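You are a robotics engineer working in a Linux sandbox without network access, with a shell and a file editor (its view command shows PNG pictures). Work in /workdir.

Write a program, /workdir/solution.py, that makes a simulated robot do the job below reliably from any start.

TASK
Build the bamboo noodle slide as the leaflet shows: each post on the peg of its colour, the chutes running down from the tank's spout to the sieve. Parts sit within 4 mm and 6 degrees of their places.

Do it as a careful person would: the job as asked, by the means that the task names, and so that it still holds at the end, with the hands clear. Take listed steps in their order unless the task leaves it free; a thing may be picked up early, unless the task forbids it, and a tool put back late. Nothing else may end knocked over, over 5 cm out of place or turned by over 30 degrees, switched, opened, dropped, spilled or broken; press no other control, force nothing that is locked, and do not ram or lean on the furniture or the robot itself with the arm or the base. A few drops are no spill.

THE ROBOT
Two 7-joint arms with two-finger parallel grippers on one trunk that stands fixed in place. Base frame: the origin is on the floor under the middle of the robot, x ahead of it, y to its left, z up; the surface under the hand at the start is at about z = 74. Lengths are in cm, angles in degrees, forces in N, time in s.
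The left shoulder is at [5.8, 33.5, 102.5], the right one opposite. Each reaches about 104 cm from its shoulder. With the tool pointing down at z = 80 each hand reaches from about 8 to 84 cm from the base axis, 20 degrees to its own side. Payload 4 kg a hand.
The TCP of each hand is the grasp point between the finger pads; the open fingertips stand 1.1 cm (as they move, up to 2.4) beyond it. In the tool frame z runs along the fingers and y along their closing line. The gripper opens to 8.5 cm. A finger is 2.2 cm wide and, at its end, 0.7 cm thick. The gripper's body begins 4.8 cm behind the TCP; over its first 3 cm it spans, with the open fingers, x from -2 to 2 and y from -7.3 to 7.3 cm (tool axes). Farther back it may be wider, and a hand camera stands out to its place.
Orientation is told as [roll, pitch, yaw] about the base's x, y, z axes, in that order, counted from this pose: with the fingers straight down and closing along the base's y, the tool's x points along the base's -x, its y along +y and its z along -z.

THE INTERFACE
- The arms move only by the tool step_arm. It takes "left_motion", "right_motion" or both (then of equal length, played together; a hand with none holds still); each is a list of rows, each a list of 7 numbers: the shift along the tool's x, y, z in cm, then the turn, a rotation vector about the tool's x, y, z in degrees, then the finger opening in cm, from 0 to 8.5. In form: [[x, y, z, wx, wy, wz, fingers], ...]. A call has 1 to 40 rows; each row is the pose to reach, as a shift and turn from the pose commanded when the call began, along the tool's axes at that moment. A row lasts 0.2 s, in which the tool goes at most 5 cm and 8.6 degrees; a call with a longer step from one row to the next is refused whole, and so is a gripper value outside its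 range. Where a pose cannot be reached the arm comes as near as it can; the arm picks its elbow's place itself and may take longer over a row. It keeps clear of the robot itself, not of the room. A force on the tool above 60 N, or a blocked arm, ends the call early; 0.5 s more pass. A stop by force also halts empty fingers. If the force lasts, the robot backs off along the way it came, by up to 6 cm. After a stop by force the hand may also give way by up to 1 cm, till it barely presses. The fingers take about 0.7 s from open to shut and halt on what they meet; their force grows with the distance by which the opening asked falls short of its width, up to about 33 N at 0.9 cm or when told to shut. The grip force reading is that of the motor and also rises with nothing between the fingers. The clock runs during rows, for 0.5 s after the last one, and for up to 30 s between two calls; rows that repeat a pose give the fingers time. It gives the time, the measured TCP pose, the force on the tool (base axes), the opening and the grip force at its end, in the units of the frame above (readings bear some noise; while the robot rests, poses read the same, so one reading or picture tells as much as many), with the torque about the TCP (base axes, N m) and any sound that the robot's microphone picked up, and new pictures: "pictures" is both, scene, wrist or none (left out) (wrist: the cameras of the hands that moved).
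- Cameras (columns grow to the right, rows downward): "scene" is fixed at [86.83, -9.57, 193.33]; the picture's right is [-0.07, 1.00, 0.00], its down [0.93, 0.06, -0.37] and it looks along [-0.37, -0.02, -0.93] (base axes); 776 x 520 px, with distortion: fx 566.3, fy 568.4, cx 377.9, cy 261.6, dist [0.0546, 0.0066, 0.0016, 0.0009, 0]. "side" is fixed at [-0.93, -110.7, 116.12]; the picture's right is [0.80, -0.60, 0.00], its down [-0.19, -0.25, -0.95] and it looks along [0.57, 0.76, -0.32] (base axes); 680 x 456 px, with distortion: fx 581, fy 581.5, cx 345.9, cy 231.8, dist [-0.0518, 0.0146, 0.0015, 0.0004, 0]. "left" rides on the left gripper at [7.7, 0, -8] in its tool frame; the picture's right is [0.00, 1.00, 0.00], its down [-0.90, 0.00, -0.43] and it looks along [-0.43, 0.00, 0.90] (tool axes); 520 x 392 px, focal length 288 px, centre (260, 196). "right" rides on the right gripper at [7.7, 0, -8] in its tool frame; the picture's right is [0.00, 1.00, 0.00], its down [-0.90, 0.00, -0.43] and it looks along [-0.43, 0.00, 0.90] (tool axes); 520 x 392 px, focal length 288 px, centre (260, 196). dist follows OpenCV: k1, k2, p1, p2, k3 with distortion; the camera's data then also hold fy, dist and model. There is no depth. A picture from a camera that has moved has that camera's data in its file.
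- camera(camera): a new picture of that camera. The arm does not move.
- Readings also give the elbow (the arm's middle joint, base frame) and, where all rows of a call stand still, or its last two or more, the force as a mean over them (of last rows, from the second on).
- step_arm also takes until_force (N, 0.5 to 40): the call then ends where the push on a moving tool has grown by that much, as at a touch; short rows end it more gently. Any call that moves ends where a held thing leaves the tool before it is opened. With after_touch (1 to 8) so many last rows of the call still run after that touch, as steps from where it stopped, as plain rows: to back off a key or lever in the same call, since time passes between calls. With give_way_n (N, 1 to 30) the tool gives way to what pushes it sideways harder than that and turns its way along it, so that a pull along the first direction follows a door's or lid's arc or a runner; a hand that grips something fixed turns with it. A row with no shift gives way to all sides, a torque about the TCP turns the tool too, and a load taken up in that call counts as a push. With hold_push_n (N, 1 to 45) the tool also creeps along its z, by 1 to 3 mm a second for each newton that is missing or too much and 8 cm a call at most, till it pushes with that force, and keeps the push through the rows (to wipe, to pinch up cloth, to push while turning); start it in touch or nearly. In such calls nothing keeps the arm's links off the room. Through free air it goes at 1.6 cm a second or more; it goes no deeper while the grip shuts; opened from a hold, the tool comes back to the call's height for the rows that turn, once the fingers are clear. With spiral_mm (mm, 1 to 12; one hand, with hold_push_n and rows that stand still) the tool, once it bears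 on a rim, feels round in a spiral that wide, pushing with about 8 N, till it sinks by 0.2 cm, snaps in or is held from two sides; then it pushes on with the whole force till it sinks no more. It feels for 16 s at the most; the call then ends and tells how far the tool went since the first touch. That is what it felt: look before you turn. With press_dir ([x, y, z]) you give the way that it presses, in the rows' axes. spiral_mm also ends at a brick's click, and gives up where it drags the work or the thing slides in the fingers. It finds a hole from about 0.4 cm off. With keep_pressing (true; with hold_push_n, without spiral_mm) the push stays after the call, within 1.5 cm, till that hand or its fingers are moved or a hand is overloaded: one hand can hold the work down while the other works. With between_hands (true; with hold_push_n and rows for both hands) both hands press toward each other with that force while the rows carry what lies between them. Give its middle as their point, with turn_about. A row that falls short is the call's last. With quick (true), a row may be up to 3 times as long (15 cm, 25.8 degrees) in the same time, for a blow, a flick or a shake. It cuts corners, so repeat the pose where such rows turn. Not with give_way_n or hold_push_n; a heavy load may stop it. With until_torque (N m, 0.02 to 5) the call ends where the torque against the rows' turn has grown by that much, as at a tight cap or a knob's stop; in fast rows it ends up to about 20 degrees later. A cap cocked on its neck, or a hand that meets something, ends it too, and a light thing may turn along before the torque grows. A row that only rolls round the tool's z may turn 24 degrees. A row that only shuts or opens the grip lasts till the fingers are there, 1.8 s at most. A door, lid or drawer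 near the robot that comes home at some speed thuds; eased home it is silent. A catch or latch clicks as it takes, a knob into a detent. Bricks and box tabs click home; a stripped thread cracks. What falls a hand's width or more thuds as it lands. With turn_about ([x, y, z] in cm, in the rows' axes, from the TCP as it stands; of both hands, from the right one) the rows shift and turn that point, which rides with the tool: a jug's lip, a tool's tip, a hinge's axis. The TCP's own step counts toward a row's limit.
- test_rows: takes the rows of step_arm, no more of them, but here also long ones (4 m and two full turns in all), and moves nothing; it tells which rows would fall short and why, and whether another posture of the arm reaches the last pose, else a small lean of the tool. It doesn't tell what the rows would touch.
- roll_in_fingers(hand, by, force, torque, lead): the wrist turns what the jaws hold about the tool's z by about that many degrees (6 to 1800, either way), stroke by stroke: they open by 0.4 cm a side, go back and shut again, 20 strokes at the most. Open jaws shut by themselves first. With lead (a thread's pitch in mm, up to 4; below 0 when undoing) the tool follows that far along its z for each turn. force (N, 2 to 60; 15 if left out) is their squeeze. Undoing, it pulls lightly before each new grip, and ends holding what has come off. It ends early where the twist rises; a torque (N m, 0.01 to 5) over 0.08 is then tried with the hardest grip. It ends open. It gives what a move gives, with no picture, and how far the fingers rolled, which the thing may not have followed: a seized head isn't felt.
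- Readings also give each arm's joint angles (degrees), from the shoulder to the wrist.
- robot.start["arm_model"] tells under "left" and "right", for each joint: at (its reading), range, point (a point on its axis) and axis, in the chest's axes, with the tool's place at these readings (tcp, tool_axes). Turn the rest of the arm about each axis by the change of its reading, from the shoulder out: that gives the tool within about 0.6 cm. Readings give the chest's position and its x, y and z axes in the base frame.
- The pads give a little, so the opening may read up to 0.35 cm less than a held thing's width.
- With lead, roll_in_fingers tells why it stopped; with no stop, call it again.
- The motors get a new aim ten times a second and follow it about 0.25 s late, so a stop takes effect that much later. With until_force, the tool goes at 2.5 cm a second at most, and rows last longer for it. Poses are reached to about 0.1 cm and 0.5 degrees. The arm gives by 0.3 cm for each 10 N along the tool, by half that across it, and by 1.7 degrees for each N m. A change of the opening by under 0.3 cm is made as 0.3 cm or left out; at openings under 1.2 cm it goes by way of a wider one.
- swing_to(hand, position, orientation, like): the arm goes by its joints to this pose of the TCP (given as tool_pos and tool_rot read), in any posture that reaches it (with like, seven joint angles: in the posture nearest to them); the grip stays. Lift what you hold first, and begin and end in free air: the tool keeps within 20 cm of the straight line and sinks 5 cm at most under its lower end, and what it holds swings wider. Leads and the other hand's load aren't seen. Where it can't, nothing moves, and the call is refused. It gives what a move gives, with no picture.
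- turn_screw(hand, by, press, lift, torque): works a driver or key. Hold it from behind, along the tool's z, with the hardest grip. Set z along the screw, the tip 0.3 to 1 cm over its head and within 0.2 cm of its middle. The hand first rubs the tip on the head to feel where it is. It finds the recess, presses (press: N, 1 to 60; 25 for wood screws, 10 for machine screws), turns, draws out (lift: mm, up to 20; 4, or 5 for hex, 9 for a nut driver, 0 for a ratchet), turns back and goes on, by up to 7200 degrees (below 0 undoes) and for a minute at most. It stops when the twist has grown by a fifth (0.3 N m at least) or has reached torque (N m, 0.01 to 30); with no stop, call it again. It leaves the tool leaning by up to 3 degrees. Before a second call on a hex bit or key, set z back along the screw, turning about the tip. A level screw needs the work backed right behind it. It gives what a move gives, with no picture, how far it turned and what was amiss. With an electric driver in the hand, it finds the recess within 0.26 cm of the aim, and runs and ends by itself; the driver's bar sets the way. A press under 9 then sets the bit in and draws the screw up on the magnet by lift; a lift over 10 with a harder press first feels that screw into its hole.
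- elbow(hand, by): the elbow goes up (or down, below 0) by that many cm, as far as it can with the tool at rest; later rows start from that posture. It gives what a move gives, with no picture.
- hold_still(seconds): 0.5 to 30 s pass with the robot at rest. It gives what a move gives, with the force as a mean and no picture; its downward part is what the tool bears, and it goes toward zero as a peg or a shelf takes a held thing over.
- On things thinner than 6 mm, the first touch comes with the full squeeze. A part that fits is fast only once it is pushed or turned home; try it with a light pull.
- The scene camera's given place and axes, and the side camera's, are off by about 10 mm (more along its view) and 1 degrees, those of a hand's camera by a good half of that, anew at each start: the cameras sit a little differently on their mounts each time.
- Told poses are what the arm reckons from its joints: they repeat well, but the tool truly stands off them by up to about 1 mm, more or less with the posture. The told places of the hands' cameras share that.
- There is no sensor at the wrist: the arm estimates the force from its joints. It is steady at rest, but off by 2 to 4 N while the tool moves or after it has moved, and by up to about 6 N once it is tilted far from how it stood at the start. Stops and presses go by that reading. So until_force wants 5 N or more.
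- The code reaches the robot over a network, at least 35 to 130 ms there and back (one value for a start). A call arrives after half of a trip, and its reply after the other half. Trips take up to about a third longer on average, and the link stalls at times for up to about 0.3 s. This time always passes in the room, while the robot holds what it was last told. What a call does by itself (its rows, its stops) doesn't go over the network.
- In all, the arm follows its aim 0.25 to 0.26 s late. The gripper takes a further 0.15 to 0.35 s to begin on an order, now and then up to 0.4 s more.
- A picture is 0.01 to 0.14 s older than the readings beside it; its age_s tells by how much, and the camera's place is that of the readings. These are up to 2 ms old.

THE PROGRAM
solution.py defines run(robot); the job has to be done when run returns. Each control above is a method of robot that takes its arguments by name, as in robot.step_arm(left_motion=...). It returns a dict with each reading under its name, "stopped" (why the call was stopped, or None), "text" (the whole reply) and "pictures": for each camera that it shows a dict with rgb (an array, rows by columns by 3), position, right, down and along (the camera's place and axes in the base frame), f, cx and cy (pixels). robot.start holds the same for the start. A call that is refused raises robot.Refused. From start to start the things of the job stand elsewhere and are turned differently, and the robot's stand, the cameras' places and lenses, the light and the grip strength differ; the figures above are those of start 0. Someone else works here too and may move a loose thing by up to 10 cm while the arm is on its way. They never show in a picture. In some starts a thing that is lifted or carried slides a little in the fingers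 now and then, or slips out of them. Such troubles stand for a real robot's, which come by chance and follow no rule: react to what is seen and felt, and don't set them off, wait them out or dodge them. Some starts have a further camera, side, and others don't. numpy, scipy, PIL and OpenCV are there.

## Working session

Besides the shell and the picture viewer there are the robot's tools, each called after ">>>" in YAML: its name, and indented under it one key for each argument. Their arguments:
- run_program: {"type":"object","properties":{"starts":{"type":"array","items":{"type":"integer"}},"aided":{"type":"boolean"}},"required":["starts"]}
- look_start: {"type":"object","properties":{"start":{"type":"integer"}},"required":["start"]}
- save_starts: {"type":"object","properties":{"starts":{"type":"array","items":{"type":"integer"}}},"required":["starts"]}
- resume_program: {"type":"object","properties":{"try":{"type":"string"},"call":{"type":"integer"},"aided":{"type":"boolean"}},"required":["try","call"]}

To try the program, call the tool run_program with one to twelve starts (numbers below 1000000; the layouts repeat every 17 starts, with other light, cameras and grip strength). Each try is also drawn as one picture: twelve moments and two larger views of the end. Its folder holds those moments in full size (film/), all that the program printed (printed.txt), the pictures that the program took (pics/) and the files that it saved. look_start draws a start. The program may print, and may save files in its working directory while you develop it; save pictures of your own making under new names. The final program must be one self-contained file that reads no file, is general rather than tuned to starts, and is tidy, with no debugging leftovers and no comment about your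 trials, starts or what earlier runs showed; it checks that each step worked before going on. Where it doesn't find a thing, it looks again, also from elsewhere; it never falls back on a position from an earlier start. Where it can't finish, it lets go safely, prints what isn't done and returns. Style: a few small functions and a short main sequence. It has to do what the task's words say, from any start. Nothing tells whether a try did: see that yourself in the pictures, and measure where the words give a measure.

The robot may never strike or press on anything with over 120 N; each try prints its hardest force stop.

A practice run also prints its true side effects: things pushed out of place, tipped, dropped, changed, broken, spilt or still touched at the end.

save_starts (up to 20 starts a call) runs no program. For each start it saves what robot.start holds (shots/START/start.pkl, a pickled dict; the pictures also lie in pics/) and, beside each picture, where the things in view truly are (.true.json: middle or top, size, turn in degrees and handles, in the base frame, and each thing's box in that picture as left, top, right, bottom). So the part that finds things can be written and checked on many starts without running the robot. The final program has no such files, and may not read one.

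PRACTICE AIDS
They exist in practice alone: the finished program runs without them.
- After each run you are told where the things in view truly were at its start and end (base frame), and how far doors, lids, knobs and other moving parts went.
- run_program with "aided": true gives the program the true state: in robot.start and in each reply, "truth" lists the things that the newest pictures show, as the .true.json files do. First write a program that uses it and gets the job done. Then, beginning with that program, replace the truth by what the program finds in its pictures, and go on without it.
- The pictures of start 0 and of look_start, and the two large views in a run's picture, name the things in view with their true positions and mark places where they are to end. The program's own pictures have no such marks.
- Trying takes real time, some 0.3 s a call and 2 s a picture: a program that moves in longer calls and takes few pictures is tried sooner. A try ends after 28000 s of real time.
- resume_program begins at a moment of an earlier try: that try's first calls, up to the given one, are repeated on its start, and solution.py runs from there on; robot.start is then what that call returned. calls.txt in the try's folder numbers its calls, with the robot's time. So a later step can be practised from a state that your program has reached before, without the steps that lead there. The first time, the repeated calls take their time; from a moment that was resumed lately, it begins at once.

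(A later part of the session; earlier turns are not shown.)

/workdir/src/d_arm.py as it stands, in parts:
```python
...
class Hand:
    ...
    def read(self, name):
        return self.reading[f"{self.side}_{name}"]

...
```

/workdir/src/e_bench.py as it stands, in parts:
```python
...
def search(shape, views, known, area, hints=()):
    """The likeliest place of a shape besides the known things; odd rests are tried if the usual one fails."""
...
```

>>> run_program:
  starts: [1,2,3,4,5,6]
  aided: true

```text
start 1: the program ran to its end; ended at 1210 s after 589 calls; force stops 0; side effects: none; picture: runs/012_start1/film.png
truly, at the start (base frame, cm): noodle slide base middle [50.6, -24.8, 75.7], turned -89.0 degrees; red-banded bamboo post middle [51.0, -2.0, 77.3], turned -90.0 degrees; red-banded bamboo post middle [55.5, -4.5, 77.3], turned 112.0 degrees; yellow-banded bamboo post middle [51.0, 4.2, 79.2], turned -90.0 degrees; yellow-banded bamboo post middle [28.3, 11.4, 78.4], turned 20.0 degrees; blue-banded bamboo post middle [51.0, 10.4, 81.1], turned -90.0 degrees; blue-banded bamboo post middle [57.8, 10.4, 81.1], turned -90.0 degrees; white-banded bamboo post middle [51.0, 16.6, 82.8], turned -90.0 degrees; white-banded bamboo post middle [57.8, 16.6, 82.8], turned -90.0 degrees; bamboo chute middle [47.2, -54.1, 77.2], turned 90.0 degrees; bamboo chute middle [54.0, -54.1, 77.2], turned 90.0 degrees; bamboo chute middle [60.8, -54.1, 77.2], turned -90.0 degrees; bamboo water tank middle [60.2, 26.8, 78.0], turned 53.0 degrees; cane spout middle [26.7, 16.7, 74.6], turned 113.0 degrees; tank lid middle [35.2, 6.7, 76.1], turned -90.0 degrees; striped dipping cup middle [45.5, 9.0, 77.1], turned -179.0 degrees
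truly, at the end (base frame, cm): noodle slide base middle [49.7, -25.5, 75.7], turned -92.0 degrees; red-banded bamboo post middle [40.7, -23.3, 78.1], turned -92.0 degrees; red-banded bamboo post middle [40.3, -34.3, 78.1], turned 96.0 degrees; yellow-banded bamboo post middle [44.8, -35.8, 80.0], turned -104.0 degrees; yellow-banded bamboo post middle [55.8, -36.2, 80.0], turned 17.0 degrees; blue-banded bamboo post middle [58.1, -20.8, 81.9], turned -92.0 degrees; blue-banded bamboo post middle [57.7, -31.8, 81.9], turned 73.0 degrees; white-banded bamboo post middle [55.7, -13.5, 83.6], turned -106.0 degrees; white-banded bamboo post middle [61.0, -13.7, 83.6], turned -91.0 degrees; bamboo chute middle [40.5, -28.8, 82.0], turned 88.0 degrees; bamboo chute middle [50.3, -36.0, 85.8], turned 178.0 degrees; bamboo chute middle [57.9, -26.2, 89.6], turned -92.0 degrees; bamboo water tank middle [58.3, -14.4, 94.6], turned -92.0 degrees; cane spout middle [58.1, -21.1, 90.6], turned -92.0 degrees; tank lid middle [58.4, -13.5, 99.2], turned -92.0 degrees; striped dipping cup middle [49.2, -29.4, 77.9], turned 134.0 degrees
Trying again: the chute does not go home.
Trying again: the spout did not stay in its place.
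Trying again: the fingers missed the spout.
Trying again: things have moved.
Trying again: the fingers missed the spout.
Trying again: the fingers missed the spout.
Trying again: the fingers missed the spout.
Trying again: the fingers missed the spout.
Trying again: the fingers missed the spout.
Stopped: the spout could not be put in its place.
Not in place: spout.

start 2: the program ran to its end; ended at 661 s after 257 calls; force stops 0; side effects: none; picture: runs/012_start2/film.png
truly, at the start (base frame, cm): noodle slide base middle [41.9, -8.5, 75.7], turned -90.0 degrees; red-banded bamboo post middle [46.0, 13.0, 77.3], turned -90.0 degrees; red-banded bamboo post middle [65.2, 33.0, 76.5], turned 56.0 degrees; yellow-banded bamboo post middle [46.0, 19.2, 79.2], turned -90.0 degrees; yellow-banded bamboo post middle [23.9, 23.3, 78.4], turned 105.0 degrees; blue-banded bamboo post middle [46.0, 25.4, 81.1], turned -90.0 degrees; blue-banded bamboo post middle [52.8, 25.4, 81.1], turned -90.0 degrees; white-banded bamboo post middle [46.0, 31.6, 82.8], turned -90.0 degrees; white-banded bamboo post middle [52.8, 31.6, 82.8], turned -90.0 degrees; bamboo chute middle [42.3, -40.5, 77.2], turned 83.0 degrees; bamboo chute middle [49.0, -41.3, 77.2], turned 83.0 degrees; bamboo chute middle [63.1, -46.5, 75.7], turned 72.0 degrees; bamboo water tank middle [44.1, 40.6, 78.0], turned -121.0 degrees; cane spout middle [50.1, 12.3, 75.4], turned 107.0 degrees; tank lid middle [32.0, 41.9, 75.3], turned -159.0 degrees; striped dipping cup middle [38.8, 19.4, 77.1], turned 11.0 degrees
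truly, at the end (base frame, cm): noodle slide base middle [41.0, -9.2, 75.7], turned -92.0 degrees; red-banded bamboo post middle [32.1, -6.9, 78.1], turned -107.0 degrees; red-banded bamboo post middle [31.5, -17.9, 78.1], turned 54.0 degrees; yellow-banded bamboo post middle [47.0, -19.9, 80.0], turned -91.0 degrees; yellow-banded bamboo post middle [36.0, -19.4, 80.0], turned 110.0 degrees; blue-banded bamboo post middle [46.0, 25.4, 81.1], turned -90.0 degrees; blue-banded bamboo post middle [52.8, 25.4, 81.1], turned -90.0 degrees; white-banded bamboo post middle [46.0, 31.6, 82.8], turned -90.0 degrees; white-banded bamboo post middle [52.8, 31.6, 82.8], turned -90.0 degrees; bamboo chute middle [42.5, -32.9, 77.2], turned 0.0 degrees; bamboo chute middle [70.7, 22.9, 76.4], turned -180.0 degrees; bamboo chute middle [63.1, -46.5, 75.7], turned 72.0 degrees; bamboo water tank middle [44.1, 40.6, 78.0], turned -121.0 degrees; cane spout middle [50.1, 12.3, 75.4], turned 107.0 degrees; tank lid middle [32.0, 41.9, 75.3], turned -159.0 degrees; striped dipping cup middle [41.9, -5.3, 77.9], turned 10.0 degrees
Trying again: the base is not where it was.
Trying again: the base is not where it was.
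Trying again: the base is not where it was.
Trying again: the base is not where it was.
Trying again: the base is not where it was.
Trying again: the base is not where it was.
Trying again: the base is not where it was.
Trying again: the base is not where it was.
Stopped: the chute could not be put in its place.
Not in place: chute, chute, blue post, blue post, white post, white post, chute, tank, lid, spout.

start 3: the program ran to its end; ended at 990 s after 463 calls; force stops 0; side effects: none; picture: runs/012_start3/film.png
truly, at the start (base frame, cm): noodle slide base middle [49.2, -23.6, 75.7], turned -90.0 degrees; red-banded bamboo post middle [51.0, -2.0, 77.3], turned -90.0 degrees; red-banded bamboo post middle [33.5, 0.4, 77.3], turned -140.0 degrees; yellow-banded bamboo post middle [51.0, 4.2, 79.2], turned -90.0 degrees; yellow-banded bamboo post middle [63.7, 23.0, 78.4], turned -44.0 degrees; blue-banded bamboo post middle [51.0, 10.4, 81.1], turned -90.0 degrees; blue-banded bamboo post middle [57.8, 10.4, 81.1], turned -90.0 degrees; white-banded bamboo post middle [51.0, 16.6, 82.8], turned -90.0 degrees; white-banded bamboo post middle [57.8, 16.6, 82.8], turned -90.0 degrees; bamboo chute middle [45.9, -54.2, 77.2], turned 89.0 degrees; bamboo chute middle [52.6, -54.3, 77.2], turned 89.0 degrees; bamboo chute middle [59.4, -54.5, 77.2], turned -91.0 degrees; bamboo water tank middle [40.5, 29.1, 78.0], turned 58.0 degrees; cane spout middle [44.2, 14.5, 75.4], turned 33.0 degrees; tank lid middle [35.2, 6.7, 76.1], turned -90.0 degrees; striped dipping cup middle [43.2, 6.7, 77.1], turned -90.0 degrees
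truly, at the end (base frame, cm): noodle slide base middle [49.2, -23.6, 75.7], turned -90.0 degrees; red-banded bamboo post middle [40.1, -21.7, 78.1], turned -92.0 degrees; red-banded bamboo post middle [40.1, -32.6, 78.1], turned -50.0 degrees; yellow-banded bamboo post middle [55.6, -34.1, 80.0], turned -90.0 degrees; yellow-banded bamboo post middle [44.6, -34.0, 80.0], turned 24.0 degrees; blue-banded bamboo post middle [57.4, -18.6, 81.9], turned -90.0 degrees; blue-banded bamboo post middle [57.4, -29.6, 81.9], turned 136.0 degrees; white-banded bamboo post middle [54.8, -11.4, 83.6], turned -102.0 degrees; white-banded bamboo post middle [60.0, -11.4, 83.6], turned -85.0 degrees; bamboo chute middle [40.1, -27.1, 82.0], turned 90.0 degrees; bamboo chute middle [50.1, -34.0, 85.8], turned 180.0 degrees; bamboo chute middle [57.4, -24.1, 89.6], turned -90.0 degrees; bamboo water tank middle [57.4, -12.2, 94.6], turned -90.0 degrees; cane spout middle [57.4, -18.7, 90.7], turned -88.0 degrees; tank lid middle [57.4, -11.3, 99.2], turned -89.0 degrees; striped dipping cup middle [50.0, -19.8, 77.9], turned -93.0 degrees
Trying again: the right hand was stopped on its way.
Trying again: the spout did not stay in its place.
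Trying again: the fingers missed the spout.
Trying again: things have moved.
Trying again: things have moved.
Trying again: things have moved.
Trying again: the fingers missed the spout.
Trying again: no spout is to be seen.
Trying again: no spout is to be seen.
Stopped: the spout could not be put in its place.
Not in place: spout.

start 4: the program ran to its end; ended at 666 s after 278 calls; force stops 0; side effects: none; picture: runs/012_start4/film.png
truly, at the start (base frame, cm): noodle slide base middle [43.6, -9.3, 75.7], turned -87.0 degrees; red-banded bamboo post middle [47.6, 11.9, 77.3], turned 151.0 degrees; red-banded bamboo post middle [35.3, 33.6, 77.3], turned 88.0 degrees; yellow-banded bamboo post middle [51.0, 19.2, 79.2], turned -90.0 degrees; yellow-banded bamboo post middle [32.6, 14.9, 79.2], turned -164.0 degrees; blue-banded bamboo post middle [51.0, 25.4, 81.1], turned -90.0 degrees; blue-banded bamboo post middle [57.8, 25.4, 81.1], turned -90.0 degrees; white-banded bamboo post middle [51.0, 31.6, 82.8], turned -90.0 degrees; white-banded bamboo post middle [57.8, 31.6, 82.8], turned -90.0 degrees; bamboo chute middle [47.3, -41.1, 77.2], turned 87.0 degrees; bamboo chute middle [54.1, -41.4, 77.2], turned 87.0 degrees; bamboo chute middle [60.9, -41.7, 77.2], turned -93.0 degrees; bamboo water tank middle [45.2, 39.7, 78.0], turned 5.0 degrees; cane spout middle [64.1, 34.0, 74.6], turned 153.0 degrees; tank lid middle [29.0, 29.1, 75.7], turned 1.0 degrees; striped dipping cup middle [43.2, 21.7, 77.1], turned -90.0 degrees
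truly, at the end (base frame, cm): noodle slide base middle [41.6, -10.6, 75.7], turned -94.0 degrees; red-banded bamboo post middle [31.9, -19.1, 78.1], turned 117.0 degrees; red-banded bamboo post middle [32.7, -8.1, 78.1], turned 134.0 degrees; yellow-banded bamboo post middle [36.4, -20.8, 80.0], turned -123.0 degrees; yellow-banded bamboo post middle [47.4, -21.5, 80.0], turned -167.0 degrees; blue-banded bamboo post middle [51.0, 25.4, 81.1], turned -90.0 degrees; blue-banded bamboo post middle [57.8, 25.4, 81.1], turned -90.0 degrees; white-banded bamboo post middle [51.0, 31.6, 82.8], turned -90.0 degrees; white-banded bamboo post middle [57.8, 31.6, 82.8], turned -90.0 degrees; bamboo chute middle [43.6, -40.6, 77.2], turned 90.0 degrees; bamboo chute middle [54.1, -41.4, 77.2], turned 87.0 degrees; bamboo chute middle [60.9, -41.7, 77.2], turned -93.0 degrees; bamboo water tank middle [45.2, 39.7, 78.0], turned 5.0 degrees; cane spout middle [64.1, 34.0, 74.6], turned 153.0 degrees; tank lid middle [29.0, 29.1, 75.7], turned 1.0 degrees; striped dipping cup middle [42.6, -6.8, 77.9], turned -138.0 degrees
Trying again: the right hand was stopped on its way.
Trying again: things have moved.
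Trying again: the base is not where it was.
Trying again: things have moved.
Trying again: the base is not where it was.
Trying again: the base is not where it was.
Trying again: the base is not where it was.
Trying again: the base is not where it was.
Trying again: the base is not where it was.
Trying again: the base is not where it was.
Stopped: the chute could not be put in its place.
Not in place: chute, chute, blue post, blue post, white post, white post, chute, tank, lid, spout.

start 5: the program ran to its end; ended at 1243 s after 518 calls; force stops 0; side effects: none; picture: runs/012_start5/film.png
truly, at the start (base frame, cm): noodle slide base middle [49.2, -23.3, 75.7], turned -90.0 degrees; red-banded bamboo post middle [45.5, -2.3, 77.3], turned 47.0 degrees; red-banded bamboo post middle [56.7, 1.4, 77.3], turned 12.0 degrees; yellow-banded bamboo post middle [44.5, 12.4, 79.2], turned 74.0 degrees; yellow-banded bamboo post middle [62.5, 28.0, 78.4], turned -22.0 degrees; blue-banded bamboo post middle [51.0, 10.4, 81.1], turned -90.0 degrees; blue-banded bamboo post middle [57.8, 10.4, 81.1], turned -90.0 degrees; white-banded bamboo post middle [51.0, 16.6, 82.8], turned -90.0 degrees; white-banded bamboo post middle [57.8, 16.6, 82.8], turned -90.0 degrees; bamboo chute middle [45.0, -55.8, 77.2], turned 91.0 degrees; bamboo chute middle [51.8, -55.8, 77.2], turned 91.0 degrees; bamboo chute middle [59.7, -54.1, 77.2], turned 92.0 degrees; bamboo water tank middle [44.2, 25.2, 78.0], turned -25.0 degrees; cane spout middle [54.5, 17.7, 75.4], turned -91.0 degrees; tank lid middle [30.4, 1.7, 76.0], turned 107.0 degrees; striped dipping cup middle [43.2, 6.7, 77.1], turned -90.0 degrees
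truly, at the end (base frame, cm): noodle slide base middle [47.9, -24.3, 75.7], turned -94.0 degrees; red-banded bamboo post middle [38.2, -32.7, 78.1], turned -33.0 degrees; red-banded bamboo post middle [39.0, -21.8, 78.1], turned 9.0 degrees; yellow-banded bamboo post middle [53.6, -35.2, 80.0], turned 71.0 degrees; yellow-banded bamboo post middle [42.6, -34.4, 80.0], turned 103.0 degrees; blue-banded bamboo post middle [56.5, -19.9, 81.9], turned -94.0 degrees; blue-banded bamboo post middle [55.7, -30.8, 81.9], turned 71.0 degrees; white-banded bamboo post middle [54.4, -12.5, 83.6], turned -116.0 degrees; white-banded bamboo post middle [59.6, -12.9, 83.6], turned -116.0 degrees; bamboo chute middle [56.1, -25.4, 89.6], turned -94.0 degrees; bamboo chute middle [48.1, -34.8, 85.8], turned 176.0 degrees; bamboo chute middle [38.6, -27.3, 82.0], turned 86.0 degrees; bamboo water tank middle [56.9, -13.4, 94.6], turned -94.0 degrees; cane spout middle [56.5, -20.0, 90.6], turned 87.0 degrees; tank lid middle [66.7, -19.3, 76.3], turned -98.0 degrees; striped dipping cup middle [47.4, -28.2, 77.9], turned -93.0 degrees
Trying again: the base is not where it was.
Trying again: things have moved.
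Trying again: the base is not where it was.
Trying again: the spout did not stay in its place.
Trying again: no lid is to be seen.
Trying again: things have moved.
Trying again: the fingers missed the spout.
Trying again: the fingers missed the spout.
Trying again: the fingers missed the spout.
Trying again: the lid cannot be reached.
Trying again: the lid cannot be reached.
Trying again: the lid cannot be reached.
Stopped: the lid could not be put in its place.
Not in place: lid, spout.

start 6: the program ran to its end; ended at 1257 s after 546 calls; force stops 0; side effects: none; picture: runs/012_start6/film.png
truly, at the start (base frame, cm): noodle slide base middle [46.6, -23.3, 75.7], turned -90.0 degrees; red-banded bamboo post middle [47.5, -2.7, 77.3], turned 106.0 degrees; red-banded bamboo post middle [33.0, 22.4, 75.2], turned -3.0 degrees; yellow-banded bamboo post middle [51.0, 4.2, 79.2], turned -90.0 degrees; yellow-banded bamboo post middle [74.9, 17.2, 78.4], turned -128.0 degrees; blue-banded bamboo post middle [51.0, 10.4, 81.1], turned -90.0 degrees; blue-banded bamboo post middle [57.8, 10.4, 81.1], turned -90.0 degrees; white-banded bamboo post middle [51.0, 16.6, 82.8], turned -90.0 degrees; white-banded bamboo post middle [57.8, 16.6, 82.8], turned -90.0 degrees; bamboo chute middle [46.9, -55.1, 77.2], turned 92.0 degrees; bamboo chute middle [53.7, -54.8, 77.2], turned 92.0 degrees; bamboo chute middle [60.5, -54.6, 77.2], turned -88.0 degrees; bamboo water tank middle [39.5, 21.9, 78.5], turned -4.0 degrees; cane spout middle [63.5, 23.6, 74.6], turned 13.0 degrees; tank lid middle [55.0, 25.6, 75.3], turned 148.0 degrees; striped dipping cup middle [40.7, 2.6, 77.1], turned 171.0 degrees
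truly, at the end (base frame, cm): noodle slide base middle [46.1, -23.8, 75.7], turned -92.0 degrees; red-banded bamboo post middle [36.7, -32.6, 78.1], turned 72.0 degrees; red-banded bamboo post middle [37.1, -21.6, 78.1], turned -157.0 degrees; yellow-banded bamboo post middle [52.2, -34.5, 80.0], turned -92.0 degrees; yellow-banded bamboo post middle [41.2, -34.1, 80.0], turned -146.0 degrees; blue-banded bamboo post middle [54.4, -19.0, 81.9], turned -91.0 degrees; blue-banded bamboo post middle [54.1, -30.0, 81.9], turned 133.0 degrees; white-banded bamboo post middle [52.1, -11.8, 83.6], turned -91.0 degrees; white-banded bamboo post middle [57.3, -12.0, 83.6], turned -90.0 degrees; bamboo chute middle [36.9, -27.1, 82.0], turned 87.0 degrees; bamboo chute middle [46.7, -34.3, 85.8], turned 178.0 degrees; bamboo chute middle [54.2, -24.5, 89.6], turned -92.0 degrees; bamboo water tank middle [54.6, -12.7, 94.6], turned -92.0 degrees; cane spout middle [54.3, -19.5, 90.6], turned -93.0 degrees; tank lid middle [54.7, -11.8, 99.2], turned 86.0 degrees; striped dipping cup middle [46.9, -20.0, 77.9], turned 115.0 degrees
Trying again: the right hand was stopped on its way.
Trying again: the left hand was stopped on its way.
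Trying again: things have moved.
Trying again: the chute did not stay in its place.
Trying again: the fingers missed the spout.
Trying again: the fingers missed the spout.
Trying again: the fingers missed the spout.
Trying again: the fingers missed the spout.
Trying again: the spout did not stay in its place.
Trying again: things have moved.
Trying again: things have moved.
Trying again: things have moved.
Stopped: the spout could not be put in its place.
Not in place: spout.
```

```bash
cd /workdir; for s in 1 2 4 5 6; do echo "== $s"; python - <<EOF
import re
L=open('runs/012_start$s/log.txt').read().split('\n');last=None;shown=0
for i,l in enumerate(L):
    if ' site ' in l:
        m=re.search(r'true (.*)',l)
        if m and last and m.group(1)!=last[0] and shown<2:
            print('--');shown+=1
            for x in L[last[1]:i+1]:
                if 'travel' not in x and 'support' not in x: print(x[:190])
        if m: last=(m.group(1),i)
EOF
done 2>&1 | head -120
```

```text
== 1
--
[142 325s] site #36 0.53 [ 0.01 -0.03 -0.02 -0.   -0.   -0.  ] base [ 50.57 -24.76  75.67] yaw -89.2 tilt 0.0 true [50.6, -24.8, 75.7] -89.0 0
[144 330s] touch True 1.06 [ 1.2 -1.1  1.6] [ 0.04 -0.    1.06 -0.29  0.11  0.03]
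[145 331s] press 1.06 [-0.5 -0.1 12.4] [ 0.06 -0.01  1.06 -0.29  0.11  0.03]
[145 331s] MISS (0, 0)
[148 335s] load #39 0.8 [-0.03 -0.03  0.01  0.   -0.22 -0.53] 4.15 chute [ 49.51 -28.49  85.3 ] yaw 91.4 tilt 0.4 true [49.5, -28.5, 85.3] 91.0 1
[148 335s] site #40 0.52 [-0.34 -0.12 -0.   -0.   -0.   -1.  ] base [ 50.29 -25.04  75.67] yaw -90.2 tilt 0.0 true [50.3, -25.1, 75.7] -90.0 0
--
[148 335s] site #40 0.52 [-0.34 -0.12 -0.   -0.   -0.   -1.  ] base [ 50.29 -25.04  75.67] yaw -90.2 tilt 0.0 true [50.3, -25.1, 75.7] -90.0 0
[150 340s] touch True 0.61 [ 0.7  0.6 -1.5] [ 0.03  0.08  0.61 -0.27  0.22  0.19]
[151 341s] press 0.41 [ 0.2  2.1 12. ] [ 0.03  0.18  0.41 -0.57  0.12  0.29]
[151 341s] MISS (0, 0)
[154 346s] load #43 0.81 [-0.04  0.01 -0.12  0.02  4.08  0.16] 4.15 chute [ 49.12 -28.78  85.47] yaw 89.5 tilt 3.8 true [49.2, -28.8, 85.5] 90.0 4
[154 346s] site #44 0.52 [-0.1  -0.01  0.01 -0.   -0.   -0.23] base [ 50.21 -25.08  75.68] yaw -90.4 tilt 0.0 true [50.2, -25.1, 75.7] -91.0 0
== 2
--
[149 364s] site #36 0.45 [ 0.09  0.18 -0.12 -0.   -0.   -0.01] base [41.85 -8.27 76.09] yaw -89.6 tilt 0.0 true [41.9, -8.5, 75.7] -90.0 0
[151 368s] touch True 0.99 [-1.3 -0.6  3.3] [-0.    0.08  0.99 -0.23 -0.01 -0.13]
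[152 370s] press 0.96 [-3.3 -0.1 11.5] [ 0.04  0.05  0.96 -0.03  0.19 -0.03]
[152 370s] MISS (0, 0)
[155 374s] load #39 0.75 [ 0.01 -0.04 -0.07  0.01  0.42 -0.08] 4.15 chute [ 40.82 -11.91  85.81] yaw 90.3 tilt 0.5 true [40.9, -12.2, 85.4] 90.0 0
[155 374s] site #40 0.11 [-0.55 -0.12 -0.01 -0.   -0.    0.2 ] base [41.29 -8.36 76.09] yaw -89.4 tilt 0.0 true [41.0, -9.2, 75.7] -92.0 0
== 4
--
[172 432s] site #39 0.5 [ 0.03  0.04 -0.08 -0.    0.   -0.09] base [43.57 -9.25 75.67] yaw -87.4 tilt 0.0 true [43.6, -9.3, 75.7] -87.0 0
[174 437s] touch True 1.29 [-1.7  0.7 -3.1] [ 0.04 -0.01  1.29 -0.13  0.    0.01]
[175 438s] press 0.91 [-0.4 -1.1 12.6] [ 0.15  0.03  0.91 -0.01 -0.29  0.01]
[175 438s] MISS (0, 0)
[178 443s] load #42 0.81 [-0.05  0.01 -0.14 -0.02 -0.   -0.28] 4.17 chute [ 42.68 -13.25  85.4 ] yaw 93.1 tilt 0.4 true [42.7, -13.3, 85.4] 93.0 1
[178 443s] site #43 0.51 [-0.37 -0.16  0.02 -0.    0.   -1.01] base [43.26 -9.57 75.69] yaw -88.4 tilt 0.0 true [43.3, -9.6, 75.7] -88.0 0
--
[178 443s] site #43 0.51 [-0.37 -0.16  0.02 -0.    0.   -1.01] base [43.26 -9.57 75.69] yaw -88.4 tilt 0.0 true [43.3, -9.6, 75.7] -88.0 0
[180 447s] touch True 0.84 [-1.6 -0.4 -2.9] [-0.01  0.01  0.84 -0.13 -0.07 -0.07]
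[181 449s] press 0.36 [-3.6  1.4 11.5] [ 0.04  0.24  0.36 -0.02 -0.27  0.03]
[181 449s] MISS (0, 0)
[184 453s] load #46 0.75 [-0.18  0.01 -0.11 -0.44  4.38  0.21] 4.11 chute [ 42.18 -13.47  85.59] yaw 91.4 tilt 4.4 true [42.1, -13.6, 85.7] 91.0 8
[184 453s] site #47 0.47 [-0.29 -0.1   0.02 -0.    0.   -0.67] base [43.02 -9.77 75.7 ] yaw -89.1 tilt 0.0 true [43.1, -9.8, 75.7] -89.0 0
== 5
--
[146 344s] site #36 0.47 [-0.08  0.05  0.01 -0.   -0.   -0.13] base [ 49.06 -23.29  75.74] yaw -90.5 tilt 0.0 true [49.2, -23.3, 75.7] -90.0 0
[148 348s] touch True 1.08 [ 0.3 -0.8 -0.4] [ 0.09  0.03  1.08 -0.33 -0.01  0.12]
[149 350s] press 1.06 [ 0.  -0.4 11.2] [ 0.07  0.03  1.06  0.07 -0.41  0.02]
[149 350s] MISS (0, 0)
[152 354s] load #39 0.79 [ 0.    0.02 -0.02  0.04  0.14  0.02] 4.17 chute [ 47.95 -26.91  85.32] yaw 89.9 tilt 0.1 true [48.1, -26.9, 85.2] 90.0 1
[152 354s] site #40 0.46 [-0.18 -0.07 -0.   -0.   -0.   -0.45] base [ 48.91 -23.43  75.74] yaw -91.0 tilt 0.0 true [49.0, -23.4, 75.7] -91.0 0
--
[170 384s] site #52 0.51 [ 0.   -0.04  0.03  0.   -0.    0.05] base [ 48.91 -23.47  75.75] yaw -91.0 tilt 0.0 true [49.0, -23.4, 75.7] -91.0 0
[172 389s] touch True 1.04 [ 0.5  0.3 -1.7] [ 0.03 -0.01  1.04  0.12 -0.15  0.15]
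[173 390s] press 0.83 [-2.2 -2.4 11.5] [ 0.12 -0.09  0.83  0.42 -0.35  0.34]
[173 390s] MISS (0.22, 60)
[176 394s] load #55 0.67 [-0.04  0.01  0.06  0.29 -5.21 -0.53] 4.03 chute [ 47.75 -26.72  85.22] yaw 89.7 tilt 5.1 true [48.1, -26.9, 85.3] 91.0 15
[176 394s] site #56 0.49 [-0.49 -0.14 -0.01 -0.    0.   -1.25] base [ 48.49 -23.81  75.74] yaw -92.3 tilt 0.0 true [48.6, -23.8, 75.7] -92.0 0
== 6
--
[202 513s] site #44 0.43 [-0.04 -0.03 -0.03 -0.    0.    0.01] base [ 46.59 -23.5   75.73] yaw -90.3 tilt 0.0 true [46.6, -23.3, 75.7] -90.0 0
[204 518s] touch True 1.31 [ 1.4  0.8 -0.2] [ 0.04 -0.05  1.31  0.01  0.11  0.07]
[205 519s] press 0.99 [-0.2  0.3 13. ] [ 0.08 -0.02  0.99 -0.09  0.01 -0.03]
[205 519s] MISS (0, 0)
[208 523s] load #47 0.72 [ 0.01  0.05 -0.07 -0.03  0.06  0.26] 4.15 chute [ 45.51 -27.05  85.47] yaw 89.5 tilt 0.1 true [45.6, -27.0, 85.4] 90.0 3
[208 523s] site #48 0.42 [-0.11  0.01 -0.01 -0.    0.   -0.28] base [ 46.5  -23.53  75.71] yaw -90.5 tilt 0.0 true [46.5, -23.4, 75.7] -91.0 0
--
[226 555s] site #60 0.45 [ 0.   -0.01 -0.04 -0.    0.   -0.07] base [ 46.48 -23.57  75.67] yaw -90.7 tilt 0.0 true [46.5, -23.4, 75.7] -91.0 0
[228 560s] touch True 0.24 [ 1.2 -0.4  1. ] [-0.   -0.03  0.24  0.14 -0.36  0.13]
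[229 561s] press 0.22 [ 0.3 -0.7 11.8] [ 0.03 -0.03  0.22  0.24 -0.56  0.23]
[232 565s] placed #63 0.74 [ 1.21  0.23  0.76  5.19 -3.96  0.46] chute [ 38.38 -27.13  82.77] yaw 90.0 tilt 6.5 true [38.4, -27.1, 82.7] 90.0 7
[232 565s] TROUBLE 8 the chute did not stay in its place
[232 565s] plan 8 left 0.7 chute [ 38.38 -27.13  82.77] yaw 90.0 tilt 6.5 [ 38.22 -25.48  85.28  -9.84  -3.81  89.26] [ 37.37 -25.27  84.39 -15.04   0.18  89.31] False
[235 578s] measure #64 0.67 [ 0.01 -0.07 -0.03  0.06 -0.02 -0.02] chute [ 38.39 -27.2   82.74] yaw 89.9 tilt 6.6 true [38.4, -27.1, 82.7] 90.0 7
[237 582s] grasp None 4.15 4.16 28.1 [ 0.03  0.02 -0.06  0.17 -0.09  0.32]
[240 587s] load #65 0.7 [-0.   -0.05  0.01 -0.01  0.07  0.23] 4.15 chute [ 43.   -23.87  85.3 ] yaw 89.2 tilt 0.2 true [43.0, -23.7, 85.3] 89.0 0
[240 587s] site #66 0.44 [-0.44 -0.15  0.05 -0.    0.   -1.16] base [ 46.11 -23.91  75.72] yaw -91.8 tilt 0.0 true [46.1, -23.8, 75.7] -92.0 0
```

```bash
cd /workdir; grep -h " site \| base base\|measure\|plan" runs/012_start2/log.txt | cut -c1-175 | head -24; for s in 1 3 5 6; do echo "== $s"; sed -n '/STEP 17/,/TROUBLE/p' runs/012_start$s/log.txt | grep -v travel | cut -c1-215; done
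```

```text
[40 95s] base base [41.77 -8.48 75.98] yaw -89.7 tilt 0.0 [ 19.5 -69.   92.   50.5] leaflet [69.59 -6.67 87.47] yaw -1.3 tilt 0.0 post tray [40.85 22.39 74.97] yaw 0.2 tilt 0.
[40 95s] plan 0 left 0.0 tub [ 31.44 -36.18  76.85] yaw -179.7 tilt 0.0 [ 29.1  -32.18  78.95  -4.06  -2.37 210.34] [38.79  0.73 80.02 -0.05  4.7  90.28] False
[43 140s] measure #1 0.49 [-0.02  0.05  0.    0.    0.   -0.  ] tub [ 31.43 -36.13  76.85] yaw -179.7 tilt 0.0 
[48 150s] site #3 0.41 [ 0.04  0.01 -0.04 -0.    0.   -0.08] base [41.79 -8.48 75.94] yaw -89.8 tilt 0.0 true [41.9, -8.5, 75.7] -90.0 0
[53 157s] plan 1 right 0.0 cup [38.68 19.37 77.08] yaw 179.5 tilt 0.0 [ 38.67  19.37  79.21  -0.     0.   179.52] [ 42.41  -4.66  80.24  -0.03   0.   285.19] False
[57 172s] measure #5 0.68 [-0.2   0.01  0.    0.    0.    0.  ] cup [38.48 19.37 77.08] yaw 179.5 tilt 0.0 true [38.8, 19.4, 77.1] 11.0 0
[62 182s] site #7 0.54 [ 0.    0.    0.14  0.   -0.    0.21] base [41.81 -8.48 76.08] yaw -89.6 tilt 0.0 true [41.9, -8.5, 75.7] -90.0 0
[67 188s] plan 2 right 0.0 cup [29.3  12.26 77.08] yaw -180.0 tilt 0.0 [ 29.29  12.26  79.21   0.    -0.   240.02] [ 41.47 -12.46  80.39  -0.03   0.   270.4 ] False
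[69 192s] measure #9 0.63 [ 0.08 -0.15 -0.   -0.    0.    0.  ] cup [29.37 12.11 77.08] yaw -180.0 tilt 0.0 
[74 202s] site #11 0.46 [ 0.14 -0.04 -0.01  0.    0.    0.01] base [41.94 -8.53 76.07] yaw -89.6 tilt 0.0 true [41.9, -8.5, 75.7] -90.0 0
[79 208s] plan 3 right 5.0 sieve [ 30.01 -59.33  76.04] yaw 180.0 tilt 0.0 [ 31.11 -63.46  79.56   0.     0.    14.96] [ 38.1    3.07  82.82  -0.02   0.   120.41] False
[81 216s] measure #13 0.73 [ 0.12  0.23 -0.48 -0.   -0.   -0.  ] sieve [ 30.13 -59.1   75.57] yaw 180.0 tilt 0.0 
[86 228s] site #15 0.53 [-0.1   0.2   0.03 -0.   -0.   -0.13] base [41.83 -8.34 76.1 ] yaw -89.7 tilt 0.0 true [41.9, -8.5, 75.7] -90.0 0
[91 236s] plan 4 left 2.1 red post [65.1  33.06 76.5 ] yaw -179.8 tilt 0.0 [ 65.1   33.06  77.32   0.    -0.   180.15] [ 32.79 -17.47  79.32  -0.02   0.   180.28] False
[94 250s] measure #18 0.56 [-0.14 -0.01  0.   -0.    0.    0.  ] red post [64.96 33.05 76.5 ] yaw -179.8 tilt 0.0 true [65.2, 33.0, 76.5] 56.0 0
[99 261s] site #20 0.6 [-0.06 -0.07 -0.1  -0.    0.    0.02] base [41.76 -8.41 76.  ] yaw -89.7 tilt 0.0 true [41.9, -8.5, 75.7] -90.0 0
[104 268s] plan 5 left 3.4 red post [45.87 13.   77.3 ] yaw 179.9 tilt 0.0 [ 45.87  13.    79.02   0.     0.   104.89] [32.67 -6.53 80.12 -0.02  0.   90.3 ] False
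[106 275s] measure #22 0.51 [ 0.04  0.15  0.   -0.   -0.   -0.01] red post [45.92 13.15 77.3 ] yaw 179.9 tilt 0.0 true [46.0, 13.0, 77.3] -90.0 0
[111 284s] site #24 0.44 [ 0.08 -0.06  0.   -0.    0.    0.07] base [41.84 -8.45 76.01] yaw -89.6 tilt 0.0 true [41.9, -8.5, 75.7] -90.0 0
[116 292s] plan 6 right 0.0 yellow post [45.88 19.19 79.2 ] yaw -180.0 tilt 0.0 [ 45.88  19.19  81.52   0.     0.   240.02] [ 48.33 -18.91  82.63  -0.03   0.   270.36] False
[119 305s] measure #26 0.47 [ 0.09 -0.2  -0.   -0.   -0.    0.02] yellow post [45.97 18.98 79.2 ] yaw -180.0 tilt 0.0 true [46.0, 19.2, 79.2] -90.0 0
[125 318s] site #28 0.52 [ 0.08 -0.08  0.13  0.    0.    0.07] base [41.91 -8.54 76.14] yaw -89.6 tilt 0.0 true [41.9, -8.5, 75.7] -90.0 0
[130 325s] plan 7 right 0.4 yellow post [23.85 23.29 78.88] yaw 179.9 tilt 0.0 [ 23.85  23.29  81.2   -0.     0.   179.91] [ 37.42 -19.07  82.75  -0.02   0.   330.43] False
[132 330s] measure #30 0.54 [-0.12  0.06 -0.02  0.   -0.   -0.  ] yellow post [23.74 23.35 78.86] yaw 179.9 tilt 0.0 true [23.9, 23.3, 78.4] 105.0 0
== 1
[323 664s] STEP 17
[323 664s] plan 17 right 0.0 spout [26.65 16.66 74.57] yaw 24.0 tilt 90.0 [ 26.16  17.75  76.66   0.01  -0.03 294.02] [ 58.11 -20.44  95.99  -0.02  -0.01  88.49] False
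[326 674s] measure #125 0.78 [ 0.01  0.06  0.    0.   -0.   -0.5 ] spout [26.66 16.72 74.57] yaw 23.5 tilt 90.0 true [26.7, 16.7, 74.6] 113.0 54
[328 678s] grasp None 1.15 1.2 43.5 [-0.06  0.03  0.05 -0.26 -0.15  0.02]
[332 690s] load #126 0.64 [-0.13  0.04 -0.05 -0.   -0.19 -0.18] 1.15 spout [ 64.83 -17.39  95.37] yaw -112.9 tilt 89.9 true [64.9, -17.5, 95.5] -91.0 55
[332 690s] site #127 0.52 [-0.05  0.06  0.04  0.   -0.   -0.02] base [ 49.63 -25.52  75.62] yaw -92.0 tilt 0.0 true [49.7, -25.5, 75.7] -92.0 0
[332 690s] support #128 0.47 [-0.02 -0.01 -0.    0.   -0.01  0.61] tank [ 58.21 -14.42  94.55] yaw -90.9 tilt 0.1 true [58.3, -14.5, 94.6] -92.0 0
[336 695s] slide #129 0.0 0.02 [-1.  -0.5  0.9] [ 0.05 -0.77  0.01 -0.28  0.06 -0.18] tank [ 58.21 -14.42  94.55] yaw -90.9 tilt 0.1 true [58.4, -13.9, 94.7] -92.0 0
[338 697s] slide #130 0.0 0.11 [ 0.2 -2.9  3.7] [ 0.02  0.09  0.14 -0.18 -0.04  0.22] tank [ 58.21 -14.42  94.55] yaw -90.9 tilt 0.1 true [58.4, -13.1, 94.7] -93.0 1
[341 700s] placed #131 0.32 [ 0.9  -0.27  0.2  -0.25  0.01 -2.41] spout [ 59.03 -19.47  94.13] yaw -90.0 tilt 89.7 
[341 700s] TROUBLE 17 the spout did not stay in its place
== 3
[262 582s] STEP 17
[262 582s] plan 17 right 0.0 spout [44.19 14.52 75.37] yaw 123.2 tilt 90.0 [ 45.19  15.17  77.46   0.11   0.07 213.15] [ 57.25 -18.17  95.85   0.01  -0.01  89.11] False
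[264 587s] measure #80 0.66 [-0.02 -0.11  0.    0.    0.   -0.01] spout [44.16 14.41 75.37] yaw 123.1 tilt 90.0 true [44.2, 14.5, 75.4] 33.0 18
[266 591s] grasp None 1.17 1.2 25.5 [ 0.06 -0.02 -0.14  0.14  0.21  0.04]
[269 599s] load #81 0.61 [-0.08 -0.06 -0.03  0.01 -0.29 -0.02] 1.17 spout [ 50.46 -15.15  95.19] yaw 29.1 tilt 90.2 true [50.5, -15.2, 95.2] -91.0 19
[269 599s] site #82 0.42 [ 0.03  0.13  0.05 -0.   -0.   -0.09] base [ 49.16 -23.47  75.49] yaw -89.9 tilt 0.0 true [49.2, -23.6, 75.7] -90.0 0
[269 599s] support #83 0.52 [ 0.06  0.05  0.   -0.    0.   -0.61] tank [ 57.43 -12.01  94.5 ] yaw -91.6 tilt 0.1 true [57.4, -12.2, 94.6] -91.0 0
[273 605s] slide #84 0.0 0.03 [ 0.2 -0.7 -1.2] [ 0.06 -0.78 -0.01  0.09  0.08  0.15] tank [ 57.43 -12.01  94.5 ] yaw -91.6 tilt 0.1 true [57.4, -11.3, 94.7] -90.0 3
[275 606s] slide #85 0.0 0.26 [-0.6 -3.8 -0.1] [ 0.05 -0.06  0.08 -0.11 -0.02 -0.55] tank [ 57.43 -12.01  94.5 ] yaw -91.6 tilt 0.1 true [57.4, -10.5, 94.7] -90.0 5
[278 610s] placed #86 0.26 [ 1.07 -0.24  0.21 -1.76  0.02  1.42] spout [ 58.37 -17.03  94.02] yaw -89.4 tilt 88.2 
[278 610s] TROUBLE 17 the spout did not stay in its place
== 5
[321 700s] STEP 17
[321 700s] plan 17 left 3.9 spout [54.43 17.69 75.37] yaw 178.6 tilt 90.0 [ 54.46  18.89  77.46   0.     0.07 268.57] [ 55.33 -19.53  95.66  -1.99 -29.92  86.21] False
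[324 711s] measure #116 0.77 [-0.03  0.04 -0.   -0.   -0.   -0.23] spout [54.4  17.73 75.37] yaw 178.3 tilt 90.0 true [54.5, 17.7, 75.4] -91.0 18
[326 715s] grasp None 1.19 1.2 28.2 [-0.02  0.06 -0.07  0.19 -0.23 -0.26]
[329 725s] load #117 0.5 [ 0.05 -0.11 -0.    0.02 -0.58 -0.09] 1.19 spout [ 49.27 -16.66  95.36] yaw -3.0 tilt 89.7 true [49.1, -16.6, 95.3] 86.0 48
[329 725s] site #118 0.49 [ 0.29  0.12 -0.02  0.   -0.   -0.29] base [ 48.01 -24.23  75.52] yaw -94.2 tilt 0.0 true [47.9, -24.3, 75.7] -94.0 0
[329 725s] support #119 0.46 [ 0.16  0.05  0.01 -0.    0.   -0.04] tank [ 57.25 -13.46  94.49] yaw -94.1 tilt 0.0 true [56.9, -13.5, 94.6] -94.0 0
[333 730s] slide #120 0.34 1.27 [-2.  -0.1 -1.6] [-0.08 -0.77  0.04  0.18 -0.41  0.17] tank [ 57.27 -12.2   94.5 ] yaw -94.1 tilt 1.1 true [57.0, -12.6, 94.7] -94.0 3
[333 730s] MISS (0, 0)
[336 735s] load #121 0.52 [-0.01 -0.02 -0.01  0.   -0.16 -0.11] 1.19 spout [ 49.77 -16.56  95.43] yaw -3.6 tilt 89.9 true [49.6, -16.5, 95.4] 86.0 47
[336 735s] site #122 0.49 [ 0.01  0.03 -0.    0.   -0.   -0.  ] base [ 48.02 -24.2   75.52] yaw -94.2 tilt 0.0 true [47.9, -24.3, 75.7] -94.0 0
[336 735s] support #123 0.46 [ 0.03  0.    0.01 -0.    0.   -0.39] tank [ 57.28 -13.42  94.49] yaw -94.5 tilt 0.0 true [56.9, -13.5, 94.6] -94.0 0
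[340 740s] slide #124 0.0 -0.03 [ 0.2 -0.7 -1.3] [ 0.01 -0.72  0.    0.    0.1  -0.06] tank [ 57.28 -13.42  94.49] yaw -94.5 tilt 0.0 true [57.0, -12.5, 94.7] -94.0 3
[342 742s] slide #125 0.0 0.24 [ 1.  -2.9  0.8] [-0.1  -0.03  0.12  0.18 -0.22  0.25] tank [ 57.28 -13.42  94.49] yaw -94.5 tilt 0.0 true [57.0, -11.7, 94.7] -94.0 6
[345 745s] placed #126 0.23 [-0.27  0.02  0.06  1.37 -0.1  -2.09] spout [ 56.64 -18.16  93.9 ] yaw -4.2 tilt 88.6 
[345 745s] TROUBLE 17 the spout did not stay in its place
== 6
[369 843s] STEP 17
[369 843s] plan 17 left 1.9 spout [63.6  23.49 74.57] yaw 103.8 tilt 90.0 [ 64.77  23.77  76.97   0.08   0.02 193.76] [ 53.24 -18.75  96.06  -1.14 -29.98  87.91] False
[371 849s] measure #117 0.67 [-0.08  0.11  0.    0.    0.   -0.41] spout [63.52 23.6  74.57] yaw 103.4 tilt 90.0 true [63.5, 23.6, 74.6] 13.0 171
[373 853s] grasp None 0.0 1.2 18.2 [-0.21  0.04 -0.56  0.04  0.63  0.26]
[375 857s] TROUBLE 17 the fingers missed the spout
```

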